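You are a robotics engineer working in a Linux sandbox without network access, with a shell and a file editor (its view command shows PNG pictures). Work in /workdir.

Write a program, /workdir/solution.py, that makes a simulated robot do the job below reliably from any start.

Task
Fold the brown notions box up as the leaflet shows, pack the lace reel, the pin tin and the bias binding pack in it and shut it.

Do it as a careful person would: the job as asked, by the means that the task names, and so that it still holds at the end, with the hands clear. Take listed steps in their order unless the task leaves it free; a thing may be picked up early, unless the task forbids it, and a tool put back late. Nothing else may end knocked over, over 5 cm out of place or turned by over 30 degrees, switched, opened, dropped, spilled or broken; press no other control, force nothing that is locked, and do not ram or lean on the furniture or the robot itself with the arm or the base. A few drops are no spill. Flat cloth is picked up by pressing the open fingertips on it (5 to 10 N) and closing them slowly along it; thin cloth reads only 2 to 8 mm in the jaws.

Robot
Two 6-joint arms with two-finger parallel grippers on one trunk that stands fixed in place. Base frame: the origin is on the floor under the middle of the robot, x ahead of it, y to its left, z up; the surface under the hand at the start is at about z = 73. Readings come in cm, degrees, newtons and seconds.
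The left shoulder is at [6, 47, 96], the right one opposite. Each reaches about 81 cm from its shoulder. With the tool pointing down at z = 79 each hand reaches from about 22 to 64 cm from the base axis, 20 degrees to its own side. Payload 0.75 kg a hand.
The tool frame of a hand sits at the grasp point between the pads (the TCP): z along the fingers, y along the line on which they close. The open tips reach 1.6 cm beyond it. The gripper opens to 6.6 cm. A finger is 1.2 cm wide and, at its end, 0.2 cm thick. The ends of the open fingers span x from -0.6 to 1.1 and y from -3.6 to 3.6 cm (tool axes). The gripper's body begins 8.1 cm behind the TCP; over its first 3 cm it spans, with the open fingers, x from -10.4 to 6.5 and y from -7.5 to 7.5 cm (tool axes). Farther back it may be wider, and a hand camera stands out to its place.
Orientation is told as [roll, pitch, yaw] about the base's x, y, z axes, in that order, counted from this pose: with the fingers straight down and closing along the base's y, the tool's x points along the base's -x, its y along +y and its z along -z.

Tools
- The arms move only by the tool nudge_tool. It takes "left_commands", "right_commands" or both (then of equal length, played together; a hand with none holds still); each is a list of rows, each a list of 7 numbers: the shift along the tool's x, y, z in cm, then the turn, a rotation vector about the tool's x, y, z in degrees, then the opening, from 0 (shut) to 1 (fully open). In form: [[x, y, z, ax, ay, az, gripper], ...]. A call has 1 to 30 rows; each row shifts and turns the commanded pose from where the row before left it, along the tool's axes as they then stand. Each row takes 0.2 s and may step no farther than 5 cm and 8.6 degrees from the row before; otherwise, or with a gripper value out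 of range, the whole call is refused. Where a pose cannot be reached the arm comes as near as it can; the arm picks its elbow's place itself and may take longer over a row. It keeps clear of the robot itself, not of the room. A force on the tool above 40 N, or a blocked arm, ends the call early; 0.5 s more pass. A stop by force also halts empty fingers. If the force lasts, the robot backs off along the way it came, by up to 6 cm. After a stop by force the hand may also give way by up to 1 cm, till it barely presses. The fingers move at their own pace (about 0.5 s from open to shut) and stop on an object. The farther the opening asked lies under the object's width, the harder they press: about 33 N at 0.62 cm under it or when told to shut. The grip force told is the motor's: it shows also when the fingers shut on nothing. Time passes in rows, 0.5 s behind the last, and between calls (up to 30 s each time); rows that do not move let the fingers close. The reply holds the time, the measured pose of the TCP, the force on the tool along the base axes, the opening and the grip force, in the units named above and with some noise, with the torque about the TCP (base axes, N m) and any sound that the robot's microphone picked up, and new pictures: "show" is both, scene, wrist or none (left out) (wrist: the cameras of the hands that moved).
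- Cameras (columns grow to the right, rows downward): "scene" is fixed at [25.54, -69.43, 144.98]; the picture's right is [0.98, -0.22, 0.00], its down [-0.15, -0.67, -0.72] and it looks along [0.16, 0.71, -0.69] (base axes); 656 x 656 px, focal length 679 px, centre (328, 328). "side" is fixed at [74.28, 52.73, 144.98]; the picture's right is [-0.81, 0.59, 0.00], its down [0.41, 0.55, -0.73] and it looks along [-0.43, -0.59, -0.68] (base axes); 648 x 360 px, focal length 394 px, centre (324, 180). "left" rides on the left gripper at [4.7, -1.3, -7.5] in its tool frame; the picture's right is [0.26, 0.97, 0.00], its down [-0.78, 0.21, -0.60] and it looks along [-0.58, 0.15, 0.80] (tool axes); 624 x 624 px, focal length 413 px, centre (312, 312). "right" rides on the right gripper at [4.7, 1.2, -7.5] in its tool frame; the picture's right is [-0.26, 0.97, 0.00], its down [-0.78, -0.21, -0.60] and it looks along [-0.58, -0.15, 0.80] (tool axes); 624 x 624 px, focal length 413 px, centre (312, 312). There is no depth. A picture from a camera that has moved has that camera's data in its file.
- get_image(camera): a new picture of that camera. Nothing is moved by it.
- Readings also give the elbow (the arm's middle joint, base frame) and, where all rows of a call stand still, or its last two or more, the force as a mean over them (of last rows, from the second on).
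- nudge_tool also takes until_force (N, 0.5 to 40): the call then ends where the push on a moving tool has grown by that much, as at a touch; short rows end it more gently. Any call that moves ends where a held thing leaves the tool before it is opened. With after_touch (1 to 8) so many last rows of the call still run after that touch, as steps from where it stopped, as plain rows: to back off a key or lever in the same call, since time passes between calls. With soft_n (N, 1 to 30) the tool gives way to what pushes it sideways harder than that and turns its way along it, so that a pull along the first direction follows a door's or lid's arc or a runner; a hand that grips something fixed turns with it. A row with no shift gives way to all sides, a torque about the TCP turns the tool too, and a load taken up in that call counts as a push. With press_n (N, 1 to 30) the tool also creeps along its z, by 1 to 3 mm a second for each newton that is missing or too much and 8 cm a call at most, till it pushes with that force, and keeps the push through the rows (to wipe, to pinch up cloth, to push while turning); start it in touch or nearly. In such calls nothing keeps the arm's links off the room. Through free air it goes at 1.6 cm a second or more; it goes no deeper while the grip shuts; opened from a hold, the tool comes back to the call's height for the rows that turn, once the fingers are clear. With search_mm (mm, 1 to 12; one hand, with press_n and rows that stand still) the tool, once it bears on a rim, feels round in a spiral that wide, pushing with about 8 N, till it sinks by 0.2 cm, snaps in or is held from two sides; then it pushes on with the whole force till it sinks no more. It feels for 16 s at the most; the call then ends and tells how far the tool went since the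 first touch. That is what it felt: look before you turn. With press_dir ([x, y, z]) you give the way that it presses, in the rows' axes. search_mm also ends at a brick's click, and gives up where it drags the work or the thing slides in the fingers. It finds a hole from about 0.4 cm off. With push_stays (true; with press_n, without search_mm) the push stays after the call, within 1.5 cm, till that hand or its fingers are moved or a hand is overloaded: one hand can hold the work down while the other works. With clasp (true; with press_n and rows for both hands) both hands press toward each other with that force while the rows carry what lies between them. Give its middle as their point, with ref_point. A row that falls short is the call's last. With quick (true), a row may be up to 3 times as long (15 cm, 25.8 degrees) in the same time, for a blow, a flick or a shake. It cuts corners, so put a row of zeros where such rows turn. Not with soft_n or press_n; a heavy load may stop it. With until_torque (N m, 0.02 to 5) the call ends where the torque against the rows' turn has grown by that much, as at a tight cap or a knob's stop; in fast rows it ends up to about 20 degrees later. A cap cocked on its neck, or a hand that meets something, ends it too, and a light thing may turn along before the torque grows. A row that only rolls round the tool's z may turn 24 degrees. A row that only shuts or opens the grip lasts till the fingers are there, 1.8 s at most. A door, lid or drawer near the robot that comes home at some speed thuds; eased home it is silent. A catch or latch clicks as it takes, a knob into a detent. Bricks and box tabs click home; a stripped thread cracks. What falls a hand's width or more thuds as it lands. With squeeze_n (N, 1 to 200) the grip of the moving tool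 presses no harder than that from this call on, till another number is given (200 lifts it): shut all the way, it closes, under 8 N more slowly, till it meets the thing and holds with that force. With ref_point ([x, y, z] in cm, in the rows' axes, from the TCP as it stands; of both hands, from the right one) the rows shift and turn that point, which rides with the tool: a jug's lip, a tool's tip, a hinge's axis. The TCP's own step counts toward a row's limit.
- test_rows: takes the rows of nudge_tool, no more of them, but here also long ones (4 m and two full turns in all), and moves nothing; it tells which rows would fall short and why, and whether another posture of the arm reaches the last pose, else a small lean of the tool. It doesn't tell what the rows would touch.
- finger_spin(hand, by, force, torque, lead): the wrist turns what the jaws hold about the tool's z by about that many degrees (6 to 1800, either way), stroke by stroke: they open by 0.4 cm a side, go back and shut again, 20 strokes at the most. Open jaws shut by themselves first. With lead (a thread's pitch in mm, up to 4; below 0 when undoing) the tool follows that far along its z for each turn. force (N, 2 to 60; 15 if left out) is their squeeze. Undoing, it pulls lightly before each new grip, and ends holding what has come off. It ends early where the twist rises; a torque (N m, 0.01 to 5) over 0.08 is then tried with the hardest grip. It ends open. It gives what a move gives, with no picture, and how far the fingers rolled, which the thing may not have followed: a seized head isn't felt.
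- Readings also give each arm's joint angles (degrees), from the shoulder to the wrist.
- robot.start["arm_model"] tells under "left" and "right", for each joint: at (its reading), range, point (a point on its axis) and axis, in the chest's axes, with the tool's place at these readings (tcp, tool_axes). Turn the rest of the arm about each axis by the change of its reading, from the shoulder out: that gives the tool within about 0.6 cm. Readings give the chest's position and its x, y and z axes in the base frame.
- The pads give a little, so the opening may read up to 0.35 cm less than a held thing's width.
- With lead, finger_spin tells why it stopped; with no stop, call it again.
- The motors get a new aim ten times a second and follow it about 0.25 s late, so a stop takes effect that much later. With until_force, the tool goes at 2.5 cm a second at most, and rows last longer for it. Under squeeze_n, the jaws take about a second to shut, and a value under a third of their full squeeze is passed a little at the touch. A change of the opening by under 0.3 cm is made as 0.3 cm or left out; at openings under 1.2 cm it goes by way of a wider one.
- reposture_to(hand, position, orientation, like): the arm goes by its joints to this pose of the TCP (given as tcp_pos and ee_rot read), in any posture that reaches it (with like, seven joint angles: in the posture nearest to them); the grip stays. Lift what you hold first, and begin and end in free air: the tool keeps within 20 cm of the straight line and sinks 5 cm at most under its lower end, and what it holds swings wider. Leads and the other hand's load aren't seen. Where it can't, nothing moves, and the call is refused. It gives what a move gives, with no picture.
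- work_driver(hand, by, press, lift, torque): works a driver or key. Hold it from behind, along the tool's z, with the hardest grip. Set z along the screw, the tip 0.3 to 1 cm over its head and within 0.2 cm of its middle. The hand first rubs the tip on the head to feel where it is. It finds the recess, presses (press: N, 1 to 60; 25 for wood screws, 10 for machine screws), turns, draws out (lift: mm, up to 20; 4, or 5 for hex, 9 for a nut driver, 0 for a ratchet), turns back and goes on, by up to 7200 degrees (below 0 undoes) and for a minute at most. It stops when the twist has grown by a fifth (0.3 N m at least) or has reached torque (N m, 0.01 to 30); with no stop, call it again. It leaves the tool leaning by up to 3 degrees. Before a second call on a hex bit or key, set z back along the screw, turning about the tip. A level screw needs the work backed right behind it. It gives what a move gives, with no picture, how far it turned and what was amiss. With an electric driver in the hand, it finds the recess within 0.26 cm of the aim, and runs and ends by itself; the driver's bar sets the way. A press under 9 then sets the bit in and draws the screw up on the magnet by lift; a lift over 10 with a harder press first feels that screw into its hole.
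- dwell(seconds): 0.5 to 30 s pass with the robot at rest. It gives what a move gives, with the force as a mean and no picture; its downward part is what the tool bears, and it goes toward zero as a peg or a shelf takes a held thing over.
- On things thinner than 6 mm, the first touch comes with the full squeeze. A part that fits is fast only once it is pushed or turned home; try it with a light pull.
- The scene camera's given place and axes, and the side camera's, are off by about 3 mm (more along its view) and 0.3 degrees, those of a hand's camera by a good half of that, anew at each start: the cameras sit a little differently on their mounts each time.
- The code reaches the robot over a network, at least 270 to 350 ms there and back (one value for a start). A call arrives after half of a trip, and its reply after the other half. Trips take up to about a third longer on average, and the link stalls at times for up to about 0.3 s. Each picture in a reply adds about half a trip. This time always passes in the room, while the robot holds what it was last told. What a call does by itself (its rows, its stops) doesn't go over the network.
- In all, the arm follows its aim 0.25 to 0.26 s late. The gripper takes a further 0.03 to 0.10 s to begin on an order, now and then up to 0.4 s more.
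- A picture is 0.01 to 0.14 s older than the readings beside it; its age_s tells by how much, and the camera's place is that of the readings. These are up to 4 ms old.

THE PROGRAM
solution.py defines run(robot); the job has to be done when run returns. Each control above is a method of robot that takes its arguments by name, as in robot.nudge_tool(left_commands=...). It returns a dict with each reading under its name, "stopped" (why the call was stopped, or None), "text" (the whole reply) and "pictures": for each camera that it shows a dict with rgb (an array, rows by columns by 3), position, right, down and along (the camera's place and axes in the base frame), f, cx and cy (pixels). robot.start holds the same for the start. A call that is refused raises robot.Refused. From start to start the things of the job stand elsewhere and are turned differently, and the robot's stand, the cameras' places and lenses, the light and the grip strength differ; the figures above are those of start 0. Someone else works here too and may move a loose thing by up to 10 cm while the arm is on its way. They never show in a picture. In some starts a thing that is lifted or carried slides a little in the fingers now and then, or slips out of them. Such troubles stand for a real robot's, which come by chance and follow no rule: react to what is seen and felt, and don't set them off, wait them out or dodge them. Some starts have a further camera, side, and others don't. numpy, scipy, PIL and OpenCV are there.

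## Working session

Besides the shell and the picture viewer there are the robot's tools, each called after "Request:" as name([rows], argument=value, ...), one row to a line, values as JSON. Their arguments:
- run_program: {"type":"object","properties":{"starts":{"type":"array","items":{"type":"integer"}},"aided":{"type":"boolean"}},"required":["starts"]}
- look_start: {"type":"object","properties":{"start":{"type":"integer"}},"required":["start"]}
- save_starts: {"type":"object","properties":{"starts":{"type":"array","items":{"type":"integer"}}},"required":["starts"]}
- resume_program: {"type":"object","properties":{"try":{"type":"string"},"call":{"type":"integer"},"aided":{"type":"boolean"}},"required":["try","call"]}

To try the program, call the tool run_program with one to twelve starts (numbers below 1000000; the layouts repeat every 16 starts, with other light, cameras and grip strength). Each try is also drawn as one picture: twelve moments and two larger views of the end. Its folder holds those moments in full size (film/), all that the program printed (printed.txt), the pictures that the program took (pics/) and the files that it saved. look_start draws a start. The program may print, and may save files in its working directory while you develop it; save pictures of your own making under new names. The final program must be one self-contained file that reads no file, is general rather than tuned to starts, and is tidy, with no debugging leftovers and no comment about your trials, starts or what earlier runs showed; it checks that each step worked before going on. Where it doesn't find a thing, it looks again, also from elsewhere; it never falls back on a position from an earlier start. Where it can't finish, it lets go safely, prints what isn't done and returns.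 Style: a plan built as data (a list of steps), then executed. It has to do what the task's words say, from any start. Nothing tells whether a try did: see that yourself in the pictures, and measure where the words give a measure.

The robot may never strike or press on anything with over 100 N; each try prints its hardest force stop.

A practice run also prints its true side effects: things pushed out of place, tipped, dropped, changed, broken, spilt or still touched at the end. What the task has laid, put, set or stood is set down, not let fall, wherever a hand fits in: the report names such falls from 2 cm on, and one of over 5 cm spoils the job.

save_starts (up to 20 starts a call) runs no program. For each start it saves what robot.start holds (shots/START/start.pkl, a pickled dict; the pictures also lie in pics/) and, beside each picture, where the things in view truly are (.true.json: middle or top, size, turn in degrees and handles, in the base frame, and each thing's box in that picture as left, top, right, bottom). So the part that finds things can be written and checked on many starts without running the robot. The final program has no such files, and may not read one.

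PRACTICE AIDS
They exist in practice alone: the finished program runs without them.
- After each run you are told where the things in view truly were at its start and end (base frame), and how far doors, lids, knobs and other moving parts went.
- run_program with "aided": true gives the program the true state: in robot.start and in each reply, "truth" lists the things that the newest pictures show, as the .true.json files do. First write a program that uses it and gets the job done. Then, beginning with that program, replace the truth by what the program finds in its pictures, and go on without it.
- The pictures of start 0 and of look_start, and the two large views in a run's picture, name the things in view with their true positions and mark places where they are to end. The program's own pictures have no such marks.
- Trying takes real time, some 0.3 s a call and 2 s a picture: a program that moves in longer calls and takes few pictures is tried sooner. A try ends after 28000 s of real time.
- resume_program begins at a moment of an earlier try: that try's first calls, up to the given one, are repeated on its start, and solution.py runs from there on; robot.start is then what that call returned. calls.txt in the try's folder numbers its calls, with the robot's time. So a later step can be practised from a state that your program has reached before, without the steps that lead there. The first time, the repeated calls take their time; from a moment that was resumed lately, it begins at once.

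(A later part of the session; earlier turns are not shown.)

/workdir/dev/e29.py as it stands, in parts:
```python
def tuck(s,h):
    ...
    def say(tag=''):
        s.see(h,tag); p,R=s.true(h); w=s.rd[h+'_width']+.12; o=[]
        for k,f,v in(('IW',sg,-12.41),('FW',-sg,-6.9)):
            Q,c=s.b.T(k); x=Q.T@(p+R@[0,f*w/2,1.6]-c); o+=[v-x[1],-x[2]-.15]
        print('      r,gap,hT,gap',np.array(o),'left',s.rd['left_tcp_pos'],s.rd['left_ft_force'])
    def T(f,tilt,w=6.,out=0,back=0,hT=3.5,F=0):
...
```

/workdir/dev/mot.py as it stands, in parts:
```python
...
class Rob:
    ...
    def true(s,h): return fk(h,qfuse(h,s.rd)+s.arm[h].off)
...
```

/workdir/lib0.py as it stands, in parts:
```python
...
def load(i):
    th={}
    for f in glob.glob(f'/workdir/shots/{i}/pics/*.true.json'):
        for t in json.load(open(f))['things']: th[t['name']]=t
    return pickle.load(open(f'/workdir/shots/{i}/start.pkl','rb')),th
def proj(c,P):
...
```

```bash
cd /workdir
ls runs/076_start9 runs/076_start9/pics runs/065_start9/pics | head -70; cat sheet.py; python3 - <<'E'
import json,glob
for i in range(16):
    for f in sorted(glob.glob(f'/workdir/shots/{i}/pics/000_scene.true.json')):
        t=json.load(open(f)); t=t if isinstance(t,list) else t['things']
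        print(i,[(x['name'][:8],x.get('size'),x.get('foot_top_z')) for x in t if 'foot_top_z' in x])
E
```

```text
runs/065_start9/pics:
349_scene.json
349_scene.png
360_left.json
360_left.png
362_left.json
362_left.png
366_left.json
366_left.png
374_left.json
374_left.png
376_left.json
376_left.png
379_left.json
379_left.png
383_left.json
383_left.png
386_left.json
386_left.png
389_left.json
389_left.png
394_left.json
394_left.png
396_left.json
396_left.png
408_left.json
408_left.png
410_left.json
410_left.png
413_left.json
413_left.png
421_left.json
421_left.png
424_left.json
424_left.png
427_left.json
427_left.png
431_left.json
431_left.png
433_left.json
433_left.png
436_left.json
436_left.png
441_left.json
441_left.png
444_left.json
444_left.png
455_left.json
455_left.png
457_left.json
457_left.png
460_left.json
460_left.png
469_left.json
469_left.png
471_left.json
471_left.png
474_left.json
474_left.png
478_left.json
478_left.png
480_left.json
480_left.png
483_left.json
483_left.png
486_scene.json
486_scene.png

runs/076_start9:
calls.txt
import sys,glob,cv2,numpy as np
from PIL import Image
# sheet.py run pattern cols size [from to]
run,pat,cols,sz=sys.argv[1],sys.argv[2],int(sys.argv[3]),int(sys.argv[4])
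d=glob.glob(f'/workdir/runs/{int(run):03d}_*')[0] if run.isdigit() else run
fs=sorted(f for p in pat.split(',') for f in glob.glob(f'{d}/pics/*{p}*.png'))
if len(sys.argv)>5: fs=[f for f in fs if int(sys.argv[5])<=int(f.split('/')[-1].split('_')[0])<=int(sys.argv[6])]
ims=[]
for f in fs:
    a=np.array(Image.open(f).convert('RGB')); k=sz/max(a.shape[:2]); a=cv2.resize(a,None,fx=k,fy=k,interpolation=cv2.INTER_AREA)
    o=np.zeros((sz,sz,3),np.uint8); o[:a.shape[0],:a.shape[1]]=a[:sz,:sz]; cv2.putText(o,f.split('/')[-1][:-4],(3,14),0,.5,(255,255,0),1); ims.append(o)
while len(ims)%cols: ims.append(ims[0]*0)
Image.fromarray(np.vstack([np.hstack(ims[i:i+cols]) for i in range(0,len(ims),cols)])).save('/workdir/tmp/s.png')
0 [('brown no', [17.3, 13.8, 0.3], [73.0, 73.3]), ('lace ree', [5.2, 5.2, 1.8], [73.0, 74.8]), ('pin tin', [5.0, 5.0, 1.8], [73.0, 74.8]), ('bias bin', [6.8, 4.0, 1.7], [73.0, 74.7])]
1 [('brown no', [17.3, 13.8, 0.3], [73.0, 73.3]), ('lace ree', [5.2, 5.2, 1.8], [73.0, 74.8]), ('pin tin', [5.0, 5.0, 1.8], [73.0, 74.8]), ('bias bin', [6.8, 4.0, 1.7], [73.0, 74.7])]
2 [('brown no', [17.3, 13.8, 0.3], [73.0, 73.3]), ('lace ree', [5.2, 5.2, 1.8], [73.0, 74.8]), ('pin tin', [5.0, 5.0, 1.8], [73.0, 74.8]), ('bias bin', [6.8, 4.0, 1.7], [73.0, 74.7])]
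3 [('brown no', [17.3, 13.8, 0.3], [73.0, 73.3]), ('lace ree', [5.2, 5.2, 1.8], [73.0, 74.8]), ('pin tin', [5.0, 5.0, 1.8], [73.0, 74.8]), ('bias bin', [6.8, 4.0, 1.7], [73.0, 74.7])]
4 [('brown no', [17.3, 13.8, 0.3], [73.0, 73.3]), ('lace ree', [5.2, 5.2, 1.8], [73.0, 74.8]), ('pin tin', [5.0, 5.0, 1.8], [73.0, 74.8]), ('bias bin', [6.8, 4.0, 1.7], [73.0, 74.7])]
5 [('brown no', [17.3, 13.8, 0.3], [73.0, 73.3]), ('lace ree', [5.2, 5.2, 1.8], [73.0, 74.8]), ('pin tin', [5.0, 5.0, 1.8], [73.0, 74.8]), ('bias bin', [6.8, 4.0, 1.7], [73.0, 74.7])]
6 [('brown no', [17.3, 13.8, 0.3], [73.0, 73.3]), ('lace ree', [5.2, 5.2, 1.8], [73.0, 74.8]), ('pin tin', [5.0, 5.0, 1.8], [73.0, 74.8]), ('bias bin', [6.8, 4.0, 1.7], [73.0, 74.7])]
7 [('brown no', [17.3, 13.8, 0.3], [73.0, 73.3]), ('lace ree', [5.2, 5.2, 1.8], [73.0, 74.8]), ('pin tin', [5.0, 5.0, 1.8], [73.0, 74.8]), ('bias bin', [6.8, 4.0, 1.7], [73.0, 74.7])]
8 [('brown no', [17.3, 13.8, 0.3], [73.0, 73.3]), ('lace ree', [5.2, 5.2, 1.8], [73.0, 74.8]), ('pin tin', [5.0, 5.0, 1.8], [73.0, 74.8]), ('bias bin', [6.8, 4.0, 1.7], [73.0, 74.7])]
9 [('brown no', [17.3, 13.8, 0.3], [73.0, 73.3]), ('lace ree', [5.2, 5.2, 1.8], [73.0, 74.8]), ('pin tin', [5.0, 5.0, 1.8], [73.0, 74.8]), ('bias bin', [6.8, 4.0, 1.7], [73.0, 74.7])]
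10 [('brown no', [17.3, 13.8, 0.3], [73.0, 73.3]), ('lace ree', [5.2, 5.2, 1.8], [73.0, 74.8]), ('pin tin', [5.0, 5.0, 1.8], [73.0, 74.8]), ('bias bin', [6.8, 4.0, 1.7], [73.0, 74.7])]
11 [('brown no', [17.3, 13.8, 0.3], [73.0, 73.3]), ('lace ree', [5.2, 5.2, 1.8], [73.0, 74.8]), ('pin tin', [5.0, 5.0, 1.8], [73.0, 74.8]), ('bias bin', [6.8, 4.0, 1.7], [73.0, 74.7])]
12 [('brown no', [17.3, 13.8, 0.3], [73.0, 73.3]), ('lace ree', [5.2, 5.2, 1.8], [73.0, 74.8]), ('pin tin', [5.0, 5.0, 1.8], [73.0, 74.8]), ('bias bin', [6.8, 4.0, 1.7], [73.0, 74.7])]
13 [('brown no', [17.3, 13.8, 0.3], [73.0, 73.3]), ('lace ree', [5.2, 5.2, 1.8], [73.0, 74.8]), ('pin tin', [5.0, 5.0, 1.8], [73.0, 74.8]), ('bias bin', [6.8, 4.0, 1.7], [73.0, 74.7])]
14 [('brown no', [17.3, 13.8, 0.3], [73.0, 73.3]), ('lace ree', [5.2, 5.2, 1.8], [73.0, 74.8]), ('pin tin', [5.0, 5.0, 1.8], [73.0, 74.8]), ('bias bin', [6.8, 4.0, 1.7], [73.0, 74.7]), ('folded r', [18.1, 23.8, 1.8], [74.6, 76.8])]
15 [('brown no', [17.3, 13.8, 0.3], [73.0, 73.3]), ('lace ree', [5.2, 5.2, 1.8], [73.0, 74.8]), ('pin tin', [5.0, 5.0, 1.8], [73.0, 74.8]), ('bias bin', [6.8, 4.0, 1.7], [73.0, 74.7])]
```

View /workdir/tmp/top.png

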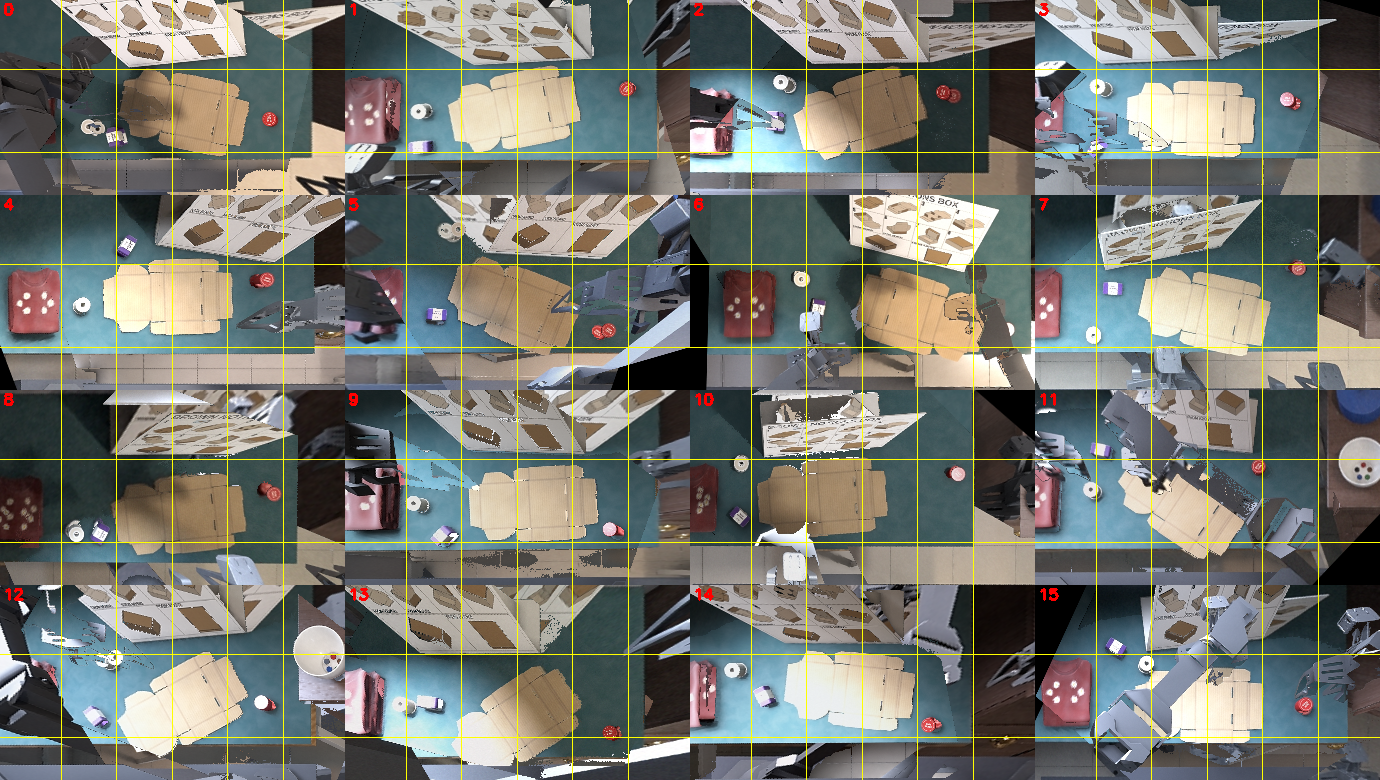

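```bash
cd /workdir; python3 sheet.py 65 left 5 300 360 460; cat runs/065_start9/pics/360_left.json; cat runs/076_start9/calls.txt | tail -5
```

```text
{"position": [46.29, 23.77, 82.55], "right": [0.9421, 0.256, 0.2169], "down": [0.0676, -0.7781, 0.6246], "along": [0.3286, -0.5737, -0.7502], "f": 412.8, "cx": 312.0, "cy": 312.0, "age_s": 0.052}476 818.8 s nudge_tool
477 819.1 s get_image
478 821.4 s nudge_tool
479 821.7 s get_image
480 822.2 s get_image
```

View /workdir/tmp/s.png

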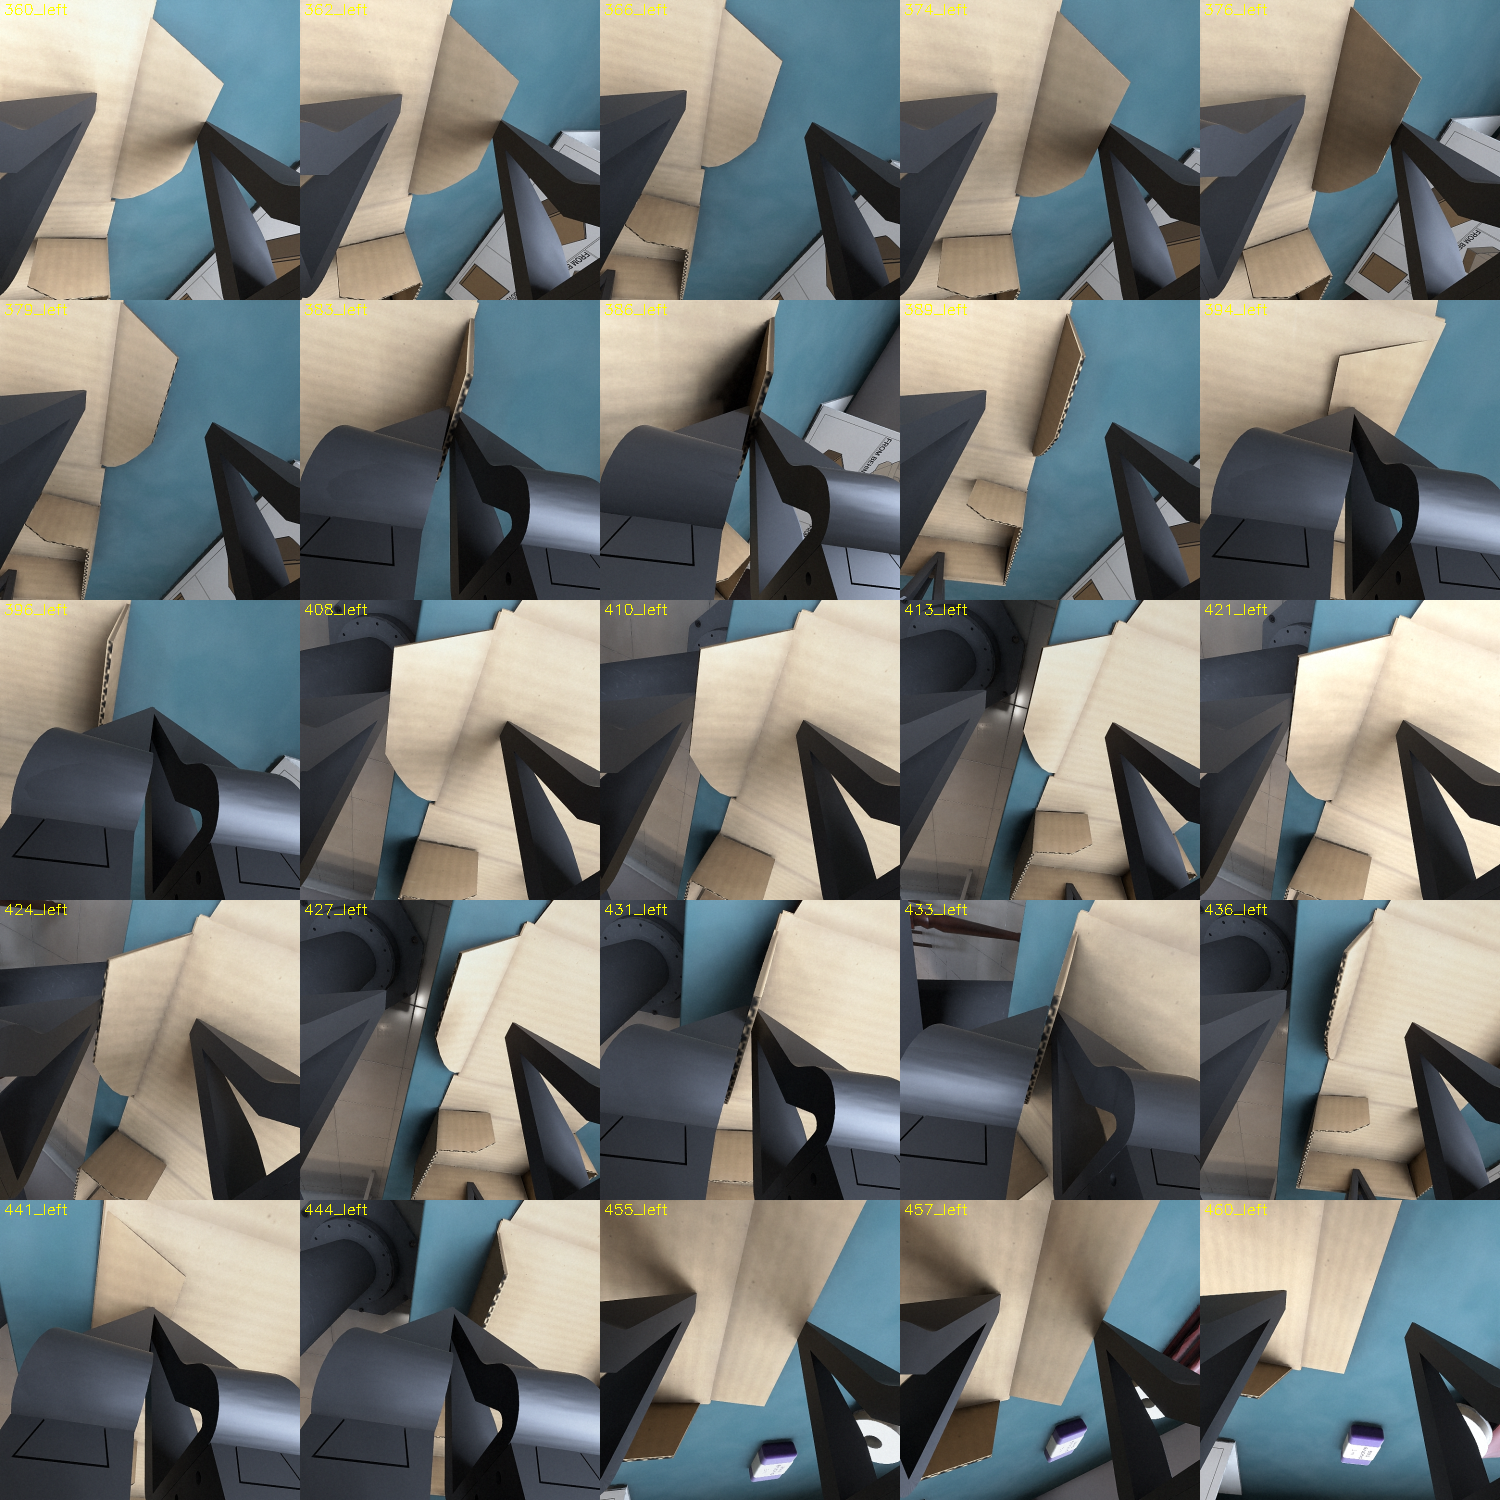

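```bash
cd /workdir; grep -H -E "drag|shifted" runs/*/printed.txt | cut -c1-140 | head -40; cat dev/e19.py dev/e20.py dev/e21.py | head -50; sed -n 1,45p runs/046_start9/printed.txt | cut -c1-170
```

```text
runs/020_start9/printed.txt:   drag [7] [41.9, -11.1, 73.2] 1.0 0 
runs/021_start9/printed.txt:   drag [7] [41.9, -11.0, 73.2] 1.0 0 
runs/024_start9/printed.txt:   drag [14] [40.2, -2.4, 73.2] -1.0 0 
runs/024_start9/printed.txt:   drag [18] [39.6, -1.4, 73.2] -1.0 0 
runs/024_start9/printed.txt:   drag [22] [38.6, -0.9, 73.2] -1.0 0 
runs/026_start9/printed.txt:   shifted [13] [38.8, 1.3, 73.2] -1.0 0 LS=75 LF=80 RF=80
runs/027_start9/printed.txt:   shifted [12] [39.6, -8.3, 73.2] -2.0 0 LF=80 RF=79 LB=80
runs/038_start9/printed.txt:   drag [12] [39.5, -17.5, 73.2] 1.0 0 
runs/038_start9/printed.txt:   drag [16] [39.0, -18.0, 73.2] 0.0 0 
def pinch(s,h,k,t,lam,sg,top=45,L=None,tilt=-1.7):
    O,e,n=s.b.hinge(k); O=O+t*np.cross(e,n)+.15*n; L=L or PANELS[k][3]; A=s.arm[h]; G=lambda *W,**kw:s.go(**{h:list(W)},log=0,**kw)
    def P(phi,w,x,z,f,g=None):
        R=hinge_tool(e,phi,lam,sg); return at(O+x*e+z*UP,R,w,f*sg,g=g,down=-UP if phi<0 else hinge_tool(e,phi,0,sg)[:,2])
    def tips():
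        p,R=s.true(h); w=s.rd[h+'_width']; return [((x:=p+R@[corner(R,-UP),f*sg*w/2,1.6]-O)@e,x[2]) for f in(-1,1)]
    def say(tag): print(tag,np.round(tips(),2).tolist(),s.rd[h+'_ft_force'],s.rd[h+'_width'],s.rd[h+'_gripper_force'])
    def press(F,*W,**kw): G(*W,press_n=F,press_dir=[float(x) for x in W[len(W)//2][1].T@-UP],push_stays=True,**kw)
    s.travel(h,P(-4,6.6,L+.4,2,1)); G(P(-4,6.6,L+.4,0,1),step=.6); say('hover'); A.frozen=True
    press(3,*[P(-4,6.6,L+.4,0,1)]*4); say('touch')
    press(3,*[P(-4,6.2,L-.3,0,1)]*4); say('slid')
    press(20,*[P(tilt,6.2,L-.1,0,1)]*7); say('pressed')
    press(20,*[P(tilt,5.9,L-.4,0,1,5.5)]*4,squeeze_n=16); say('squeezed')
    w=s.rd[h+'_width']+.1; a=w-L; wd=lambda th:np.hypot(a+L*cs(th)[0],L*cs(th)[1])-.1
    x,z=L-.4-5.9,5.9*np.sin(np.radians(-tilt)); ch=lambda th:np.degrees(np.arctan2(L*cs(th)[1],a+L*cs(th)[0]))
    for th0,th1 in((0,16),(16,36),(36,60)):
        press(20,*[P(ch(th),wd(th),x,z+.2*cs(ch(th))[1],-1,wd(th1)-.7) for th in np.linspace(th0,th1,6)[1:]]); say('roll'); s.peek(h)
    w=s.rd[h+'_width']; f=ch(60); A.frozen=False
    G(*[P(f,w+.5,x,z+.2,-1)]*2,P(f,w+.5,x,z+1.5,-1),P(f,6.6,-1,z+2.5,-1),P(0,6.6,-1,5,-1)); s.anchor(h); s.see(h,'done')
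def run(robot):
    s=Ex(robot,9,[39,-18,0],hands=['right']); pinch(s,'right','RS',3,0,-1)
    pinch(s,'right','LS',-3,*s.pick_lean('right','LS',-3,(-3,20,35,50)))
NS=8
def run(robot):
    b=Ex(robot,9,[39.1,-18,0],hands=['right']); b.pinch('right','RS',3,0,-1)
def run(robot):
    b=Ex(robot,9,[38.7,-18.3,-1],dict(LS=82,RS=83,LF=81,RF=80),hands=['right']); h='right'
    b.front(h); b.see()
  lean RS right 0 -1
   inner [[-1.4, -0.04], [5.18, 0.09]] [-2.5, -1.7, 12.7] 6.58 1.0
   touch [[-1.46, 0.14], [5.03, -0.34]] [-11.3, -5.8, 7.7] 6.5 0.0
   slid [[-1.21, 0.06], [4.99, -0.34]] [10.1, 5.2, 7.6] 6.21 0.2
   level [[-1.07, -0.04], [5.03, -0.35]] [2.6, -0.2, 19.1] 6.11 0.1
   squeezed [[-1.04, -0.05], [4.98, -0.31]] [6.4, -1.3, 20.8] 6.03 9.6
   roll [[-1.06, -0.03], [4.67, 1.39]] [4.6, -1.3, 24.7] 5.9 10.8
    [12] [39.1, -18.1, 73.1] 0.0 0 RS=22
   roll [[-0.75, 0.03], [3.9, 2.79]] [5.2, -0.6, 17.9] 5.41 5.8
    [14] [39.1, -18.1, 73.1] 0.0 0 RS=41
   pinched [17] [39.0, -18.1, 73.2] 0.0 0 RS=16
   squeezed [[-1.48, -0.04], [4.8, 0.25]] [8.2, 0.3, 15.0] 6.29 10.5
   roll [[-1.44, -0.01], [4.13, 2.08]] [-1.1, -3.9, 21.4] 5.95 8.6
    [25] [39.1, -18.1, 73.1] 0.0 0 RS=42
   roll [[-0.6, 0.06], [3.09, 3.26]] [3.7, -3.4, 17.6] 4.89 5.1
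    [27] [39.0, -18.1, 73.1] 0.0 0 RS=60
   pinched [30] [38.8, -18.1, 73.2] -1.0 0 RS=29
#33 t=100 r e=[ 0.11 -0.27 -0.18] er=[ 0.1  0.1 -0.2] F=[14.  8. -7.] w=0.23 g=12.4
   grab2 [34] [38.7, -18.3, 73.4] -1.0 1 RS=89 BW=-2 LID=2
#35 t=105 r e=[ 0.36 -0.48 -0.02] er=[-0.2  0.1 -1. ] F=[4. 0. 4.] w=0.29 g=14.0
   over [36] [38.5, -18.4, 73.2] -1.0 0 RS=137 RF=-2 RB=-2
   done [39] [38.5, -18.4, 73.2] -1.0 0 RS=73 RF=-1 LB=1 RB=-1
  lean LS right 0 1
   inner [[-1.21, -0.01], [5.34, 0.12]] [-3.7, -4.2, 7.2] 6.55 0.1
   touch [[-1.41, -0.03], [5.12, -0.53]] [-0.9, -1.3, 14.6] 6.55 0.1
   slid [[-1.29, -0.03], [4.85, -0.49]] [-4.1, -4.5, 11.1] 6.16 0.0
   level [[-1.32, -0.04], [4.78, -0.51]] [-4.8, -4.3, 16.3] 6.11 0.0
   squeezed [[-1.31, -0.04], [4.52, -0.51]] [-13.5, -7.8, 24.6] 5.85 9.5
   roll [[-1.32, -0.01], [4.27, 1.21]] [-17.0, -9.4, 28.2] 5.72 11.4
    [50] [38.5, -18.4, 73.1] -1.0 0 LS=21 LB=1 RB=-1
   roll [[-1.2, 0.06], [3.5, 2.75]] [-14.5, -7.6, 25.9] 5.41 10.3
    [52] [38.5, -18.4, 73.1] -1.0 0 LS=42 LB=1 RB=-1
   pinched [55] [38.6, -18.4, 73.2] -1.0 0 LS=17 LB=1 RB=-1
   squeezed [[-1.53, -0.01], [4.48, 0.27]] [-13.3, -6.4, 16.2] 6.01 10.5
   roll [[-1.42, 0.05], [3.82, 2.08]] [-13.2, -6.6, 23.8] 5.62 7.4
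    [63] [38.6, -18.3, 73.1] -1.0 0 LS=41 LB=1 RB=-1
   roll [[-1.25, 0.14], [2.51, 3.47]] [-13.1, -5.6, 22.5] 5.02 8.7
    [65] [38.6, -18.3, 73.1] -1.0 0 LS=65 LB=1
   pinched [68] [38.6, -18.3, 73.2] -1.0 0 LS=32 LB=1 RB=-1
#71 t=166 r e=[-0.41  0.08 -0.16] er=[-0.1  0.4  0.4] F=[-7. -4.  3.] w=0.29 g=7.7
   grab2 [72] [38.2, -18.4, 73.4] -2.0 1 LS=88 LB=1 RB=-1 LID=1
#73 t=170 r e=[-0.38  0.06 -0.06] er=[-0.3  0.2  0.5] F=[-13.  -7.   5.] w=0.31 g=8.5
   over [74] [38.6, -18.4, 73.1] -1.0 0 LS=136 LF=-2 LB=-2
   done [77] [38.6, -18.4, 73.2] -1.0 0 LS=73 LF=-1 LB=-1 RB=-1
  lean LS right 0 1
```

```bash
cd /workdir; python3 - <<'E'
import cv2,numpy as np
ims=[]
for i in (6,1,11,12,5,7,4,13,14):
    a=cv2.imread(f'shots/{i}/pics/000_scene.png'); k=500/max(a.shape[:2]); a=cv2.resize(a,None,fx=k,fy=k,interpolation=cv2.INTER_AREA); o=np.zeros((500,500,3),np.uint8); o[:a.shape[0],:a.shape[1]]=a[:500,:500]; cv2.putText(o,str(i),(5,25),0,1,(0,255,255),2); ims.append(o)
cv2.imwrite('tmp/s.png',np.vstack([np.hstack(ims[i:i+3]) for i in (0,3,6)]))
import pickle
for i in range(16):
    s=pickle.load(open(f'shots/{i}/start.pkl','rb')); print(i,s['left_tcp_pos'],s['left_ee_rot'],s['right_tcp_pos'],s['right_ee_rot'],{k:(v['rgb'].shape[:2],round(v['f'])) for k,v in s['pictures'].items()},np.round(s['pictures']['scene']['position']))
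E
```

```text
0 [32.72, 13.23, 101.47] [0.7, 0.6, -0.2] [37.99, -17.09, 96.72] [-0.7, 0.6, 0.2] {'scene': ((656, 656), 679), 'right': ((624, 624), 413), 'left': ((624, 624), 413), 'side': ((360, 648), 394)} [ 26. -69. 145.]
1 [41.22, 25.82, 99.34] [0.4, 0.8, -0.1] [34.19, -8.4, 99.52] [-0.6, 0.6, 0.2] {'scene': ((656, 656), 608), 'right': ((624, 624), 413), 'left': ((624, 624), 413), 'side': ((360, 648), 460)} [ 57. -71. 147.]
2 [35.43, 22.11, 97.89] [0.6, 0.6, -0.1] [34.33, -8.2, 101.1] [-0.8, 0.6, 0.2] {'scene': ((656, 656), 745), 'right': ((624, 624), 413), 'left': ((624, 624), 413), 'side': ((360, 648), 393)} [ 25. -69. 137.]
3 [36.3, 20.69, 105.21] [0.5, 0.6, -0.2] [27.95, -6.84, 93.54] [-0.8, 0.4, 0.4] {'scene': ((656, 656), 756), 'right': ((624, 624), 413), 'left': ((624, 624), 413), 'side': ((360, 648), 411)} [ 15. -68. 138.]
4 [32.14, 14.75, 102.11] [0.7, 0.5, -0.2] [33.69, -10.17, 99.5] [-0.7, 0.6, 0.2] {'scene': ((656, 656), 813), 'right': ((624, 624), 413), 'left': ((624, 624), 413), 'side': ((360, 648), 494)} [ 23.  73. 139.]
5 [31.09, 16.82, 105.38] [0.8, 0.6, -0.2] [32.2, -14.47, 101.62] [-0.7, 0.5, 0.2] {'scene': ((656, 656), 781), 'right': ((624, 624), 413), 'left': ((624, 624), 413), 'side': ((360, 648), 382)} [ 16.  62. 146.]
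6 [34.38, 7.5, 100.51] [0.7, 0.5, -0.2] [45.17, -31.11, 96.3] [-0.3, 0.8, 0.2] {'scene': ((656, 656), 525), 'right': ((624, 624), 413), 'left': ((624, 624), 413), 'side': ((360, 648), 494)} [ 49. -11. 181.]
7 [39.64, 27.47, 100.97] [0.5, 0.7, -0.2] [34.36, -7.72, 98.72] [-0.7, 0.5, 0.1] {'scene': ((656, 656), 594), 'right': ((624, 624), 413), 'left': ((624, 624), 413), 'side': ((360, 648), 494)} [ 77.  44. 163.]
8 [39.0, 14.5, 96.88] [0.6, 0.7, -0.2] [40.33, -17.97, 97.37] [-0.5, 0.7, 0.2] {'scene': ((656, 656), 568), 'right': ((624, 624), 413), 'left': ((624, 624), 413), 'side': ((360, 648), 494)} [ 78.  57. 145.]
9 [37.31, 18.55, 102.22] [0.5, 0.6, -0.1] [37.16, -18.93, 99.17] [-0.6, 0.6, 0.2] {'scene': ((656, 656), 856), 'right': ((624, 624), 413), 'left': ((624, 624), 413), 'side': ((360, 648), 450)} [ 18. -74. 133.]
10 [38.5, 29.77, 99.01] [0.4, 0.8, 0.0] [28.3, -5.84, 105.18] [-0.7, 0.4, 0.2] {'scene': ((656, 656), 592), 'right': ((624, 624), 413), 'left': ((624, 624), 413), 'side': ((360, 648), 494)} [ 87.  38. 166.]
11 [40.07, 26.44, 98.38] [0.5, 0.7, -0.1] [34.99, -4.0, 103.05] [-0.8, 0.7, 0.2] {'scene': ((656, 656), 609), 'right': ((624, 624), 413), 'left': ((624, 624), 413), 'side': ((360, 648), 494)} [  5. -28. 159.]
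12 [32.65, 13.51, 103.45] [0.7, 0.5, -0.2] [42.12, -20.38, 96.54] [-0.5, 0.7, 0.3] {'scene': ((656, 656), 901), 'right': ((624, 624), 413), 'left': ((624, 624), 413), 'side': ((360, 648), 480)} [  -9. -132.  173.]
13 [31.41, 16.17, 105.92] [0.7, 0.5, -0.2] [33.18, -12.02, 105.03] [-0.6, 0.5, 0.3] {'scene': ((656, 656), 890), 'right': ((624, 624), 413), 'left': ((624, 624), 413), 'side': ((360, 648), 494)} [  8. -70. 133.]
14 [42.52, 33.68, 101.98] [0.1, 0.8, -0.1] [28.08, -6.48, 102.4] [-0.8, 0.3, 0.3] {'scene': ((656, 656), 706), 'right': ((624, 624), 413), 'left': ((624, 624), 413), 'side': ((360, 648), 494)} [ 57. -61. 141.]
15 [38.5, 15.91, 97.78] [0.5, 0.7, -0.1] [33.08, -12.14, 100.47] [-0.6, 0.5, 0.2] {'scene': ((656, 656), 671), 'right': ((624, 624), 413), 'left': ((624, 624), 413), 'side': ((360, 648), 494)} [  4.  44. 163.]
```

View /workdir/tmp/s.png

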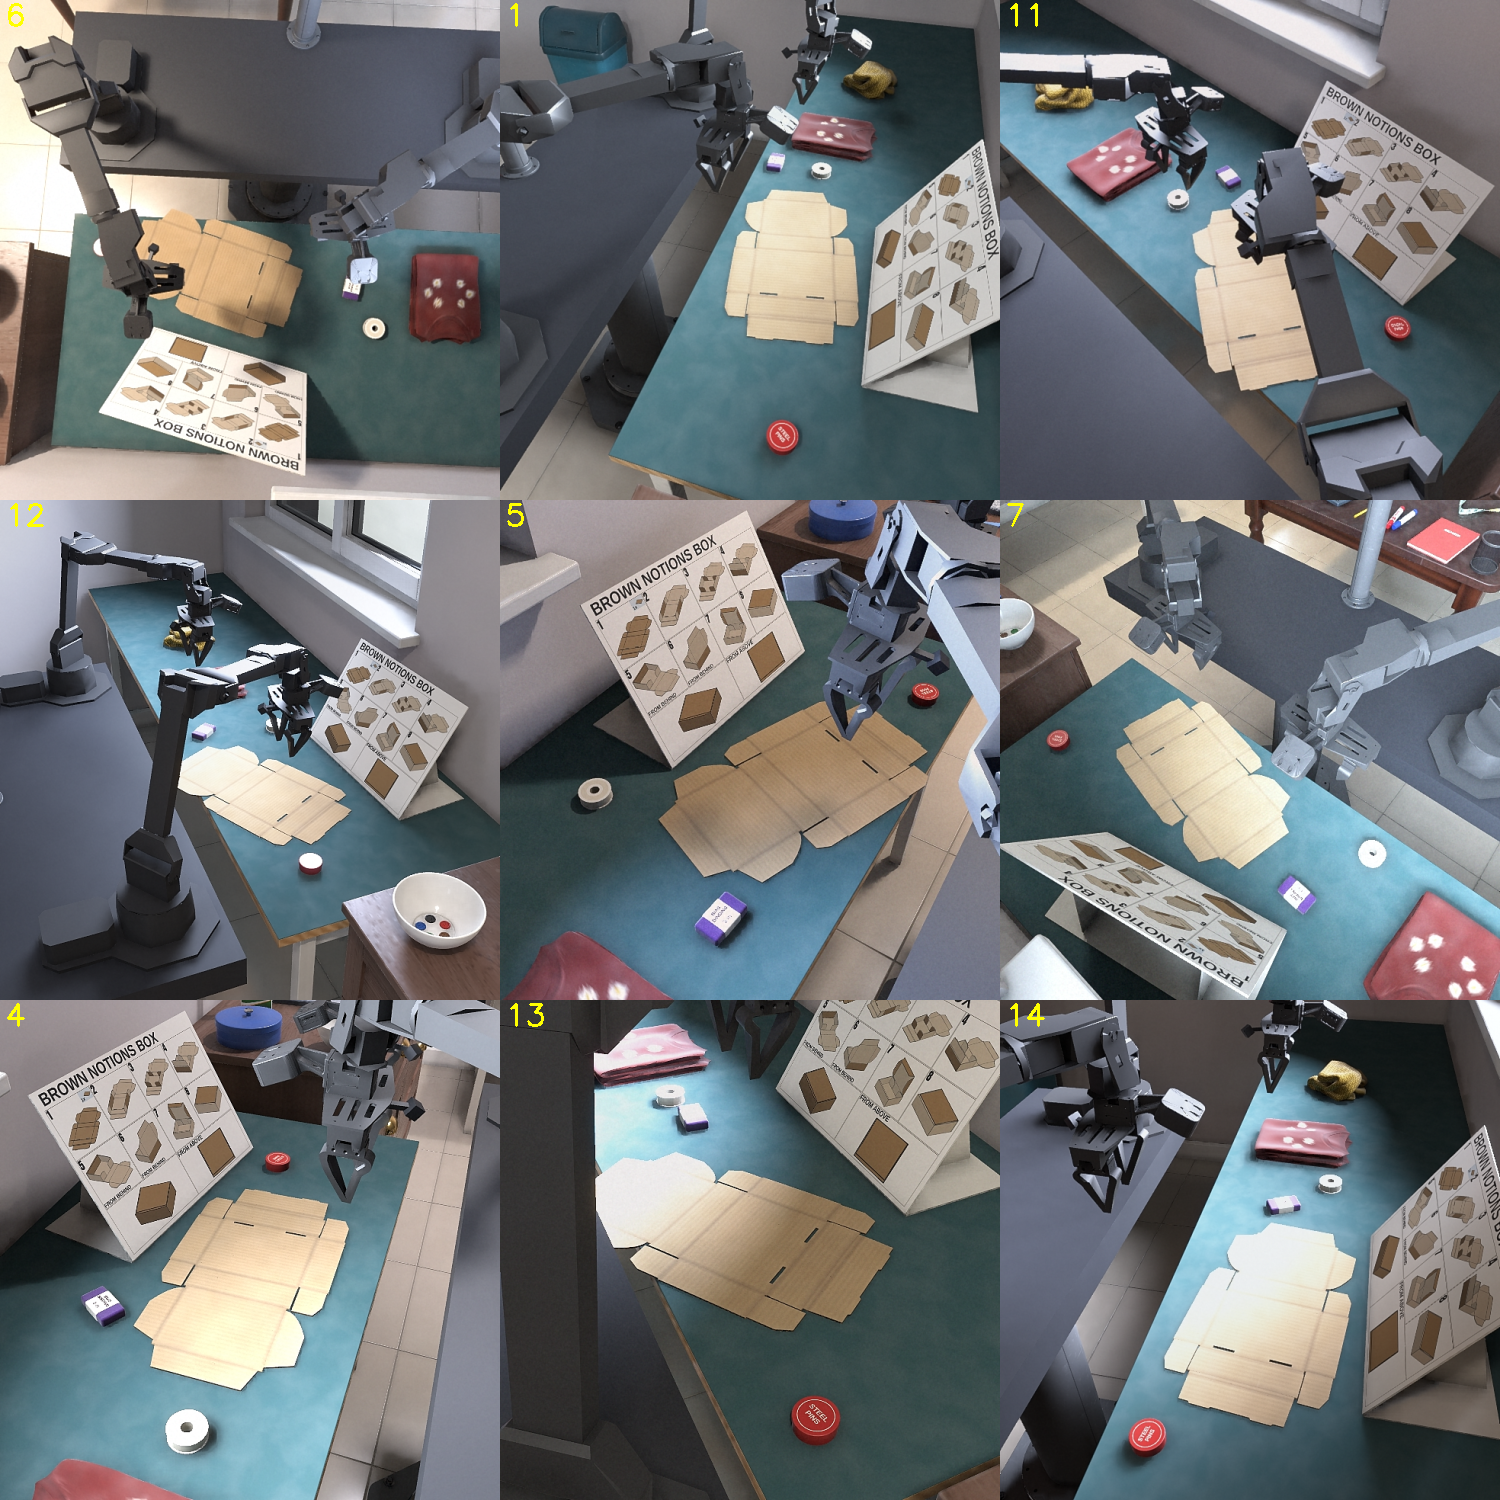

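```bash
cd /workdir; grep -h "TXT" runs/*/printed.txt | sed -E 's/[0-9]+(\.[0-9]+)?/N/g' | cut -c1-330 | sort | uniq -c | sort -rn | head -24; grep -h "STOP" runs/*/printed.txt | sed -E 's/[0-9]+(\.[0-9]+)?/N/g' | sort | uniq -c | sort -rn | head; python3 - <<'E'
import pickle
s=pickle.load(open('shots/0/start.pkl','rb')); print(list(s)); print(s['arm_model']['left'])
E
```

```text
     16    TXT ['stopped in row N (right hand): the force on the tool passed its limit at N N (the readings are from after the stop); the commanded pose is now the measured one']
     11    TXT ["right joints allow a turn about the tool's z of: [N, -N]"]
     10    TXT ['stopped in row N (right hand): the held thing left the tool; the commanded pose is now the measured one']
      4    TXT ['stops so far: N, the hardest at N N']
      3    TXT ['right hand out of reach, approached as far as the arm can: row N (row N: the arm would meet the other arm; short by N cm and N degrees)']
      3    TXT ["right hand out of reach, approached as far as the arm can: row N (row N: the arm would meet the robot's body; short by N cm and N degrees)"]
      2    TXT ['stopped in row N (left hand): the force on the tool passed its limit at N N (the readings are from after the stop); the commanded pose is now the measured one']
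      1    TXT ['stops so far: N, the hardest at N N', 'stopped in row N (right hand): the force on the tool passed its limit at N N (the readings are from after the stop); the commanded pose is now the measured one']
      1    TXT ['stopped in row N (right hand): the force on the tool passed its limit at N N (the readings are from after the stop) (hand on the other arm); the commanded pose is now the measured one']
      1    TXT ['heard: click, click']
      1    TXT ["right hand out of reach, approached as far as the arm can: row N (row N: the arm would meet the robot's body; short by N cm and N degrees)", "stopped in row N (right hand): the arm was blocked (arm near the robot's body); the commanded pose is now the measured one"]
      1    TXT ["left joints allow a turn about the tool's z of: [N, -N]"]
      1   STOP stopped in row N (right hand): the force on the tool passed its limit at N N (the readings are from after the stop); the commanded pose is now the measured one
      1   STOP stopped in row N (right hand): the force on the tool changed by as much as was asked; the commanded pose now lies on the row's line, as far along as the tool got
['stopped', 'text', 'time_s', 'left_tcp_pos', 'left_ee_rot', 'left_ft_force', 'left_torque', 'left_width', 'left_gripper_force', 'left_joint angles', 'left_elbow', 'right_tcp_pos', 'right_ee_rot', 'right_ft_force', 'right_torque', 'right_width', 'right_gripper_force', 'right_joint angles', 'right_elbow', 'chest position', 'chest axes', 'pictures', 'arm_model']
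{'at': [51.65, 14.85, 0.0, 79.03, 0.03, 87.04, 51.42], 'range': [[-175.0, 175.0], [-104.0, 70.0], [0.0, 0.0], [2.0, 178.0], [-175.0, 175.0], [-105.0, 126.0], [-175.0, 175.0]], 'point': [[6.0, 47.0, -4.8], [6.0, 47.0, 0.0], [6.0, 47.0, 0.0], [14.34, 36.46, 27.47], [26.72, 20.81, 26.12], [32.91, 12.98, 25.44], [32.8, 13.11, 14.97]], 'axis': [[0.0, 0.0, -1.0], [0.7843, 0.6204, 0.0], [0.0, 0.0, 0.0], [0.7843, 0.6204, 0.0], [-0.619, 0.7825, 0.0677], [0.7842, 0.6204, -0.0005], [0.0104, -0.0123, 0.9999]], 'slides': [False, False, False, False, False, False, False], 'tcp': [32.71, 13.23, 5.47], 'tool_axes': [[-0.9999, 0.0031, 0.0096], [0.0032, 0.9999, 0.0123], [-0.0096, 0.0123, -0.9999]]}
```

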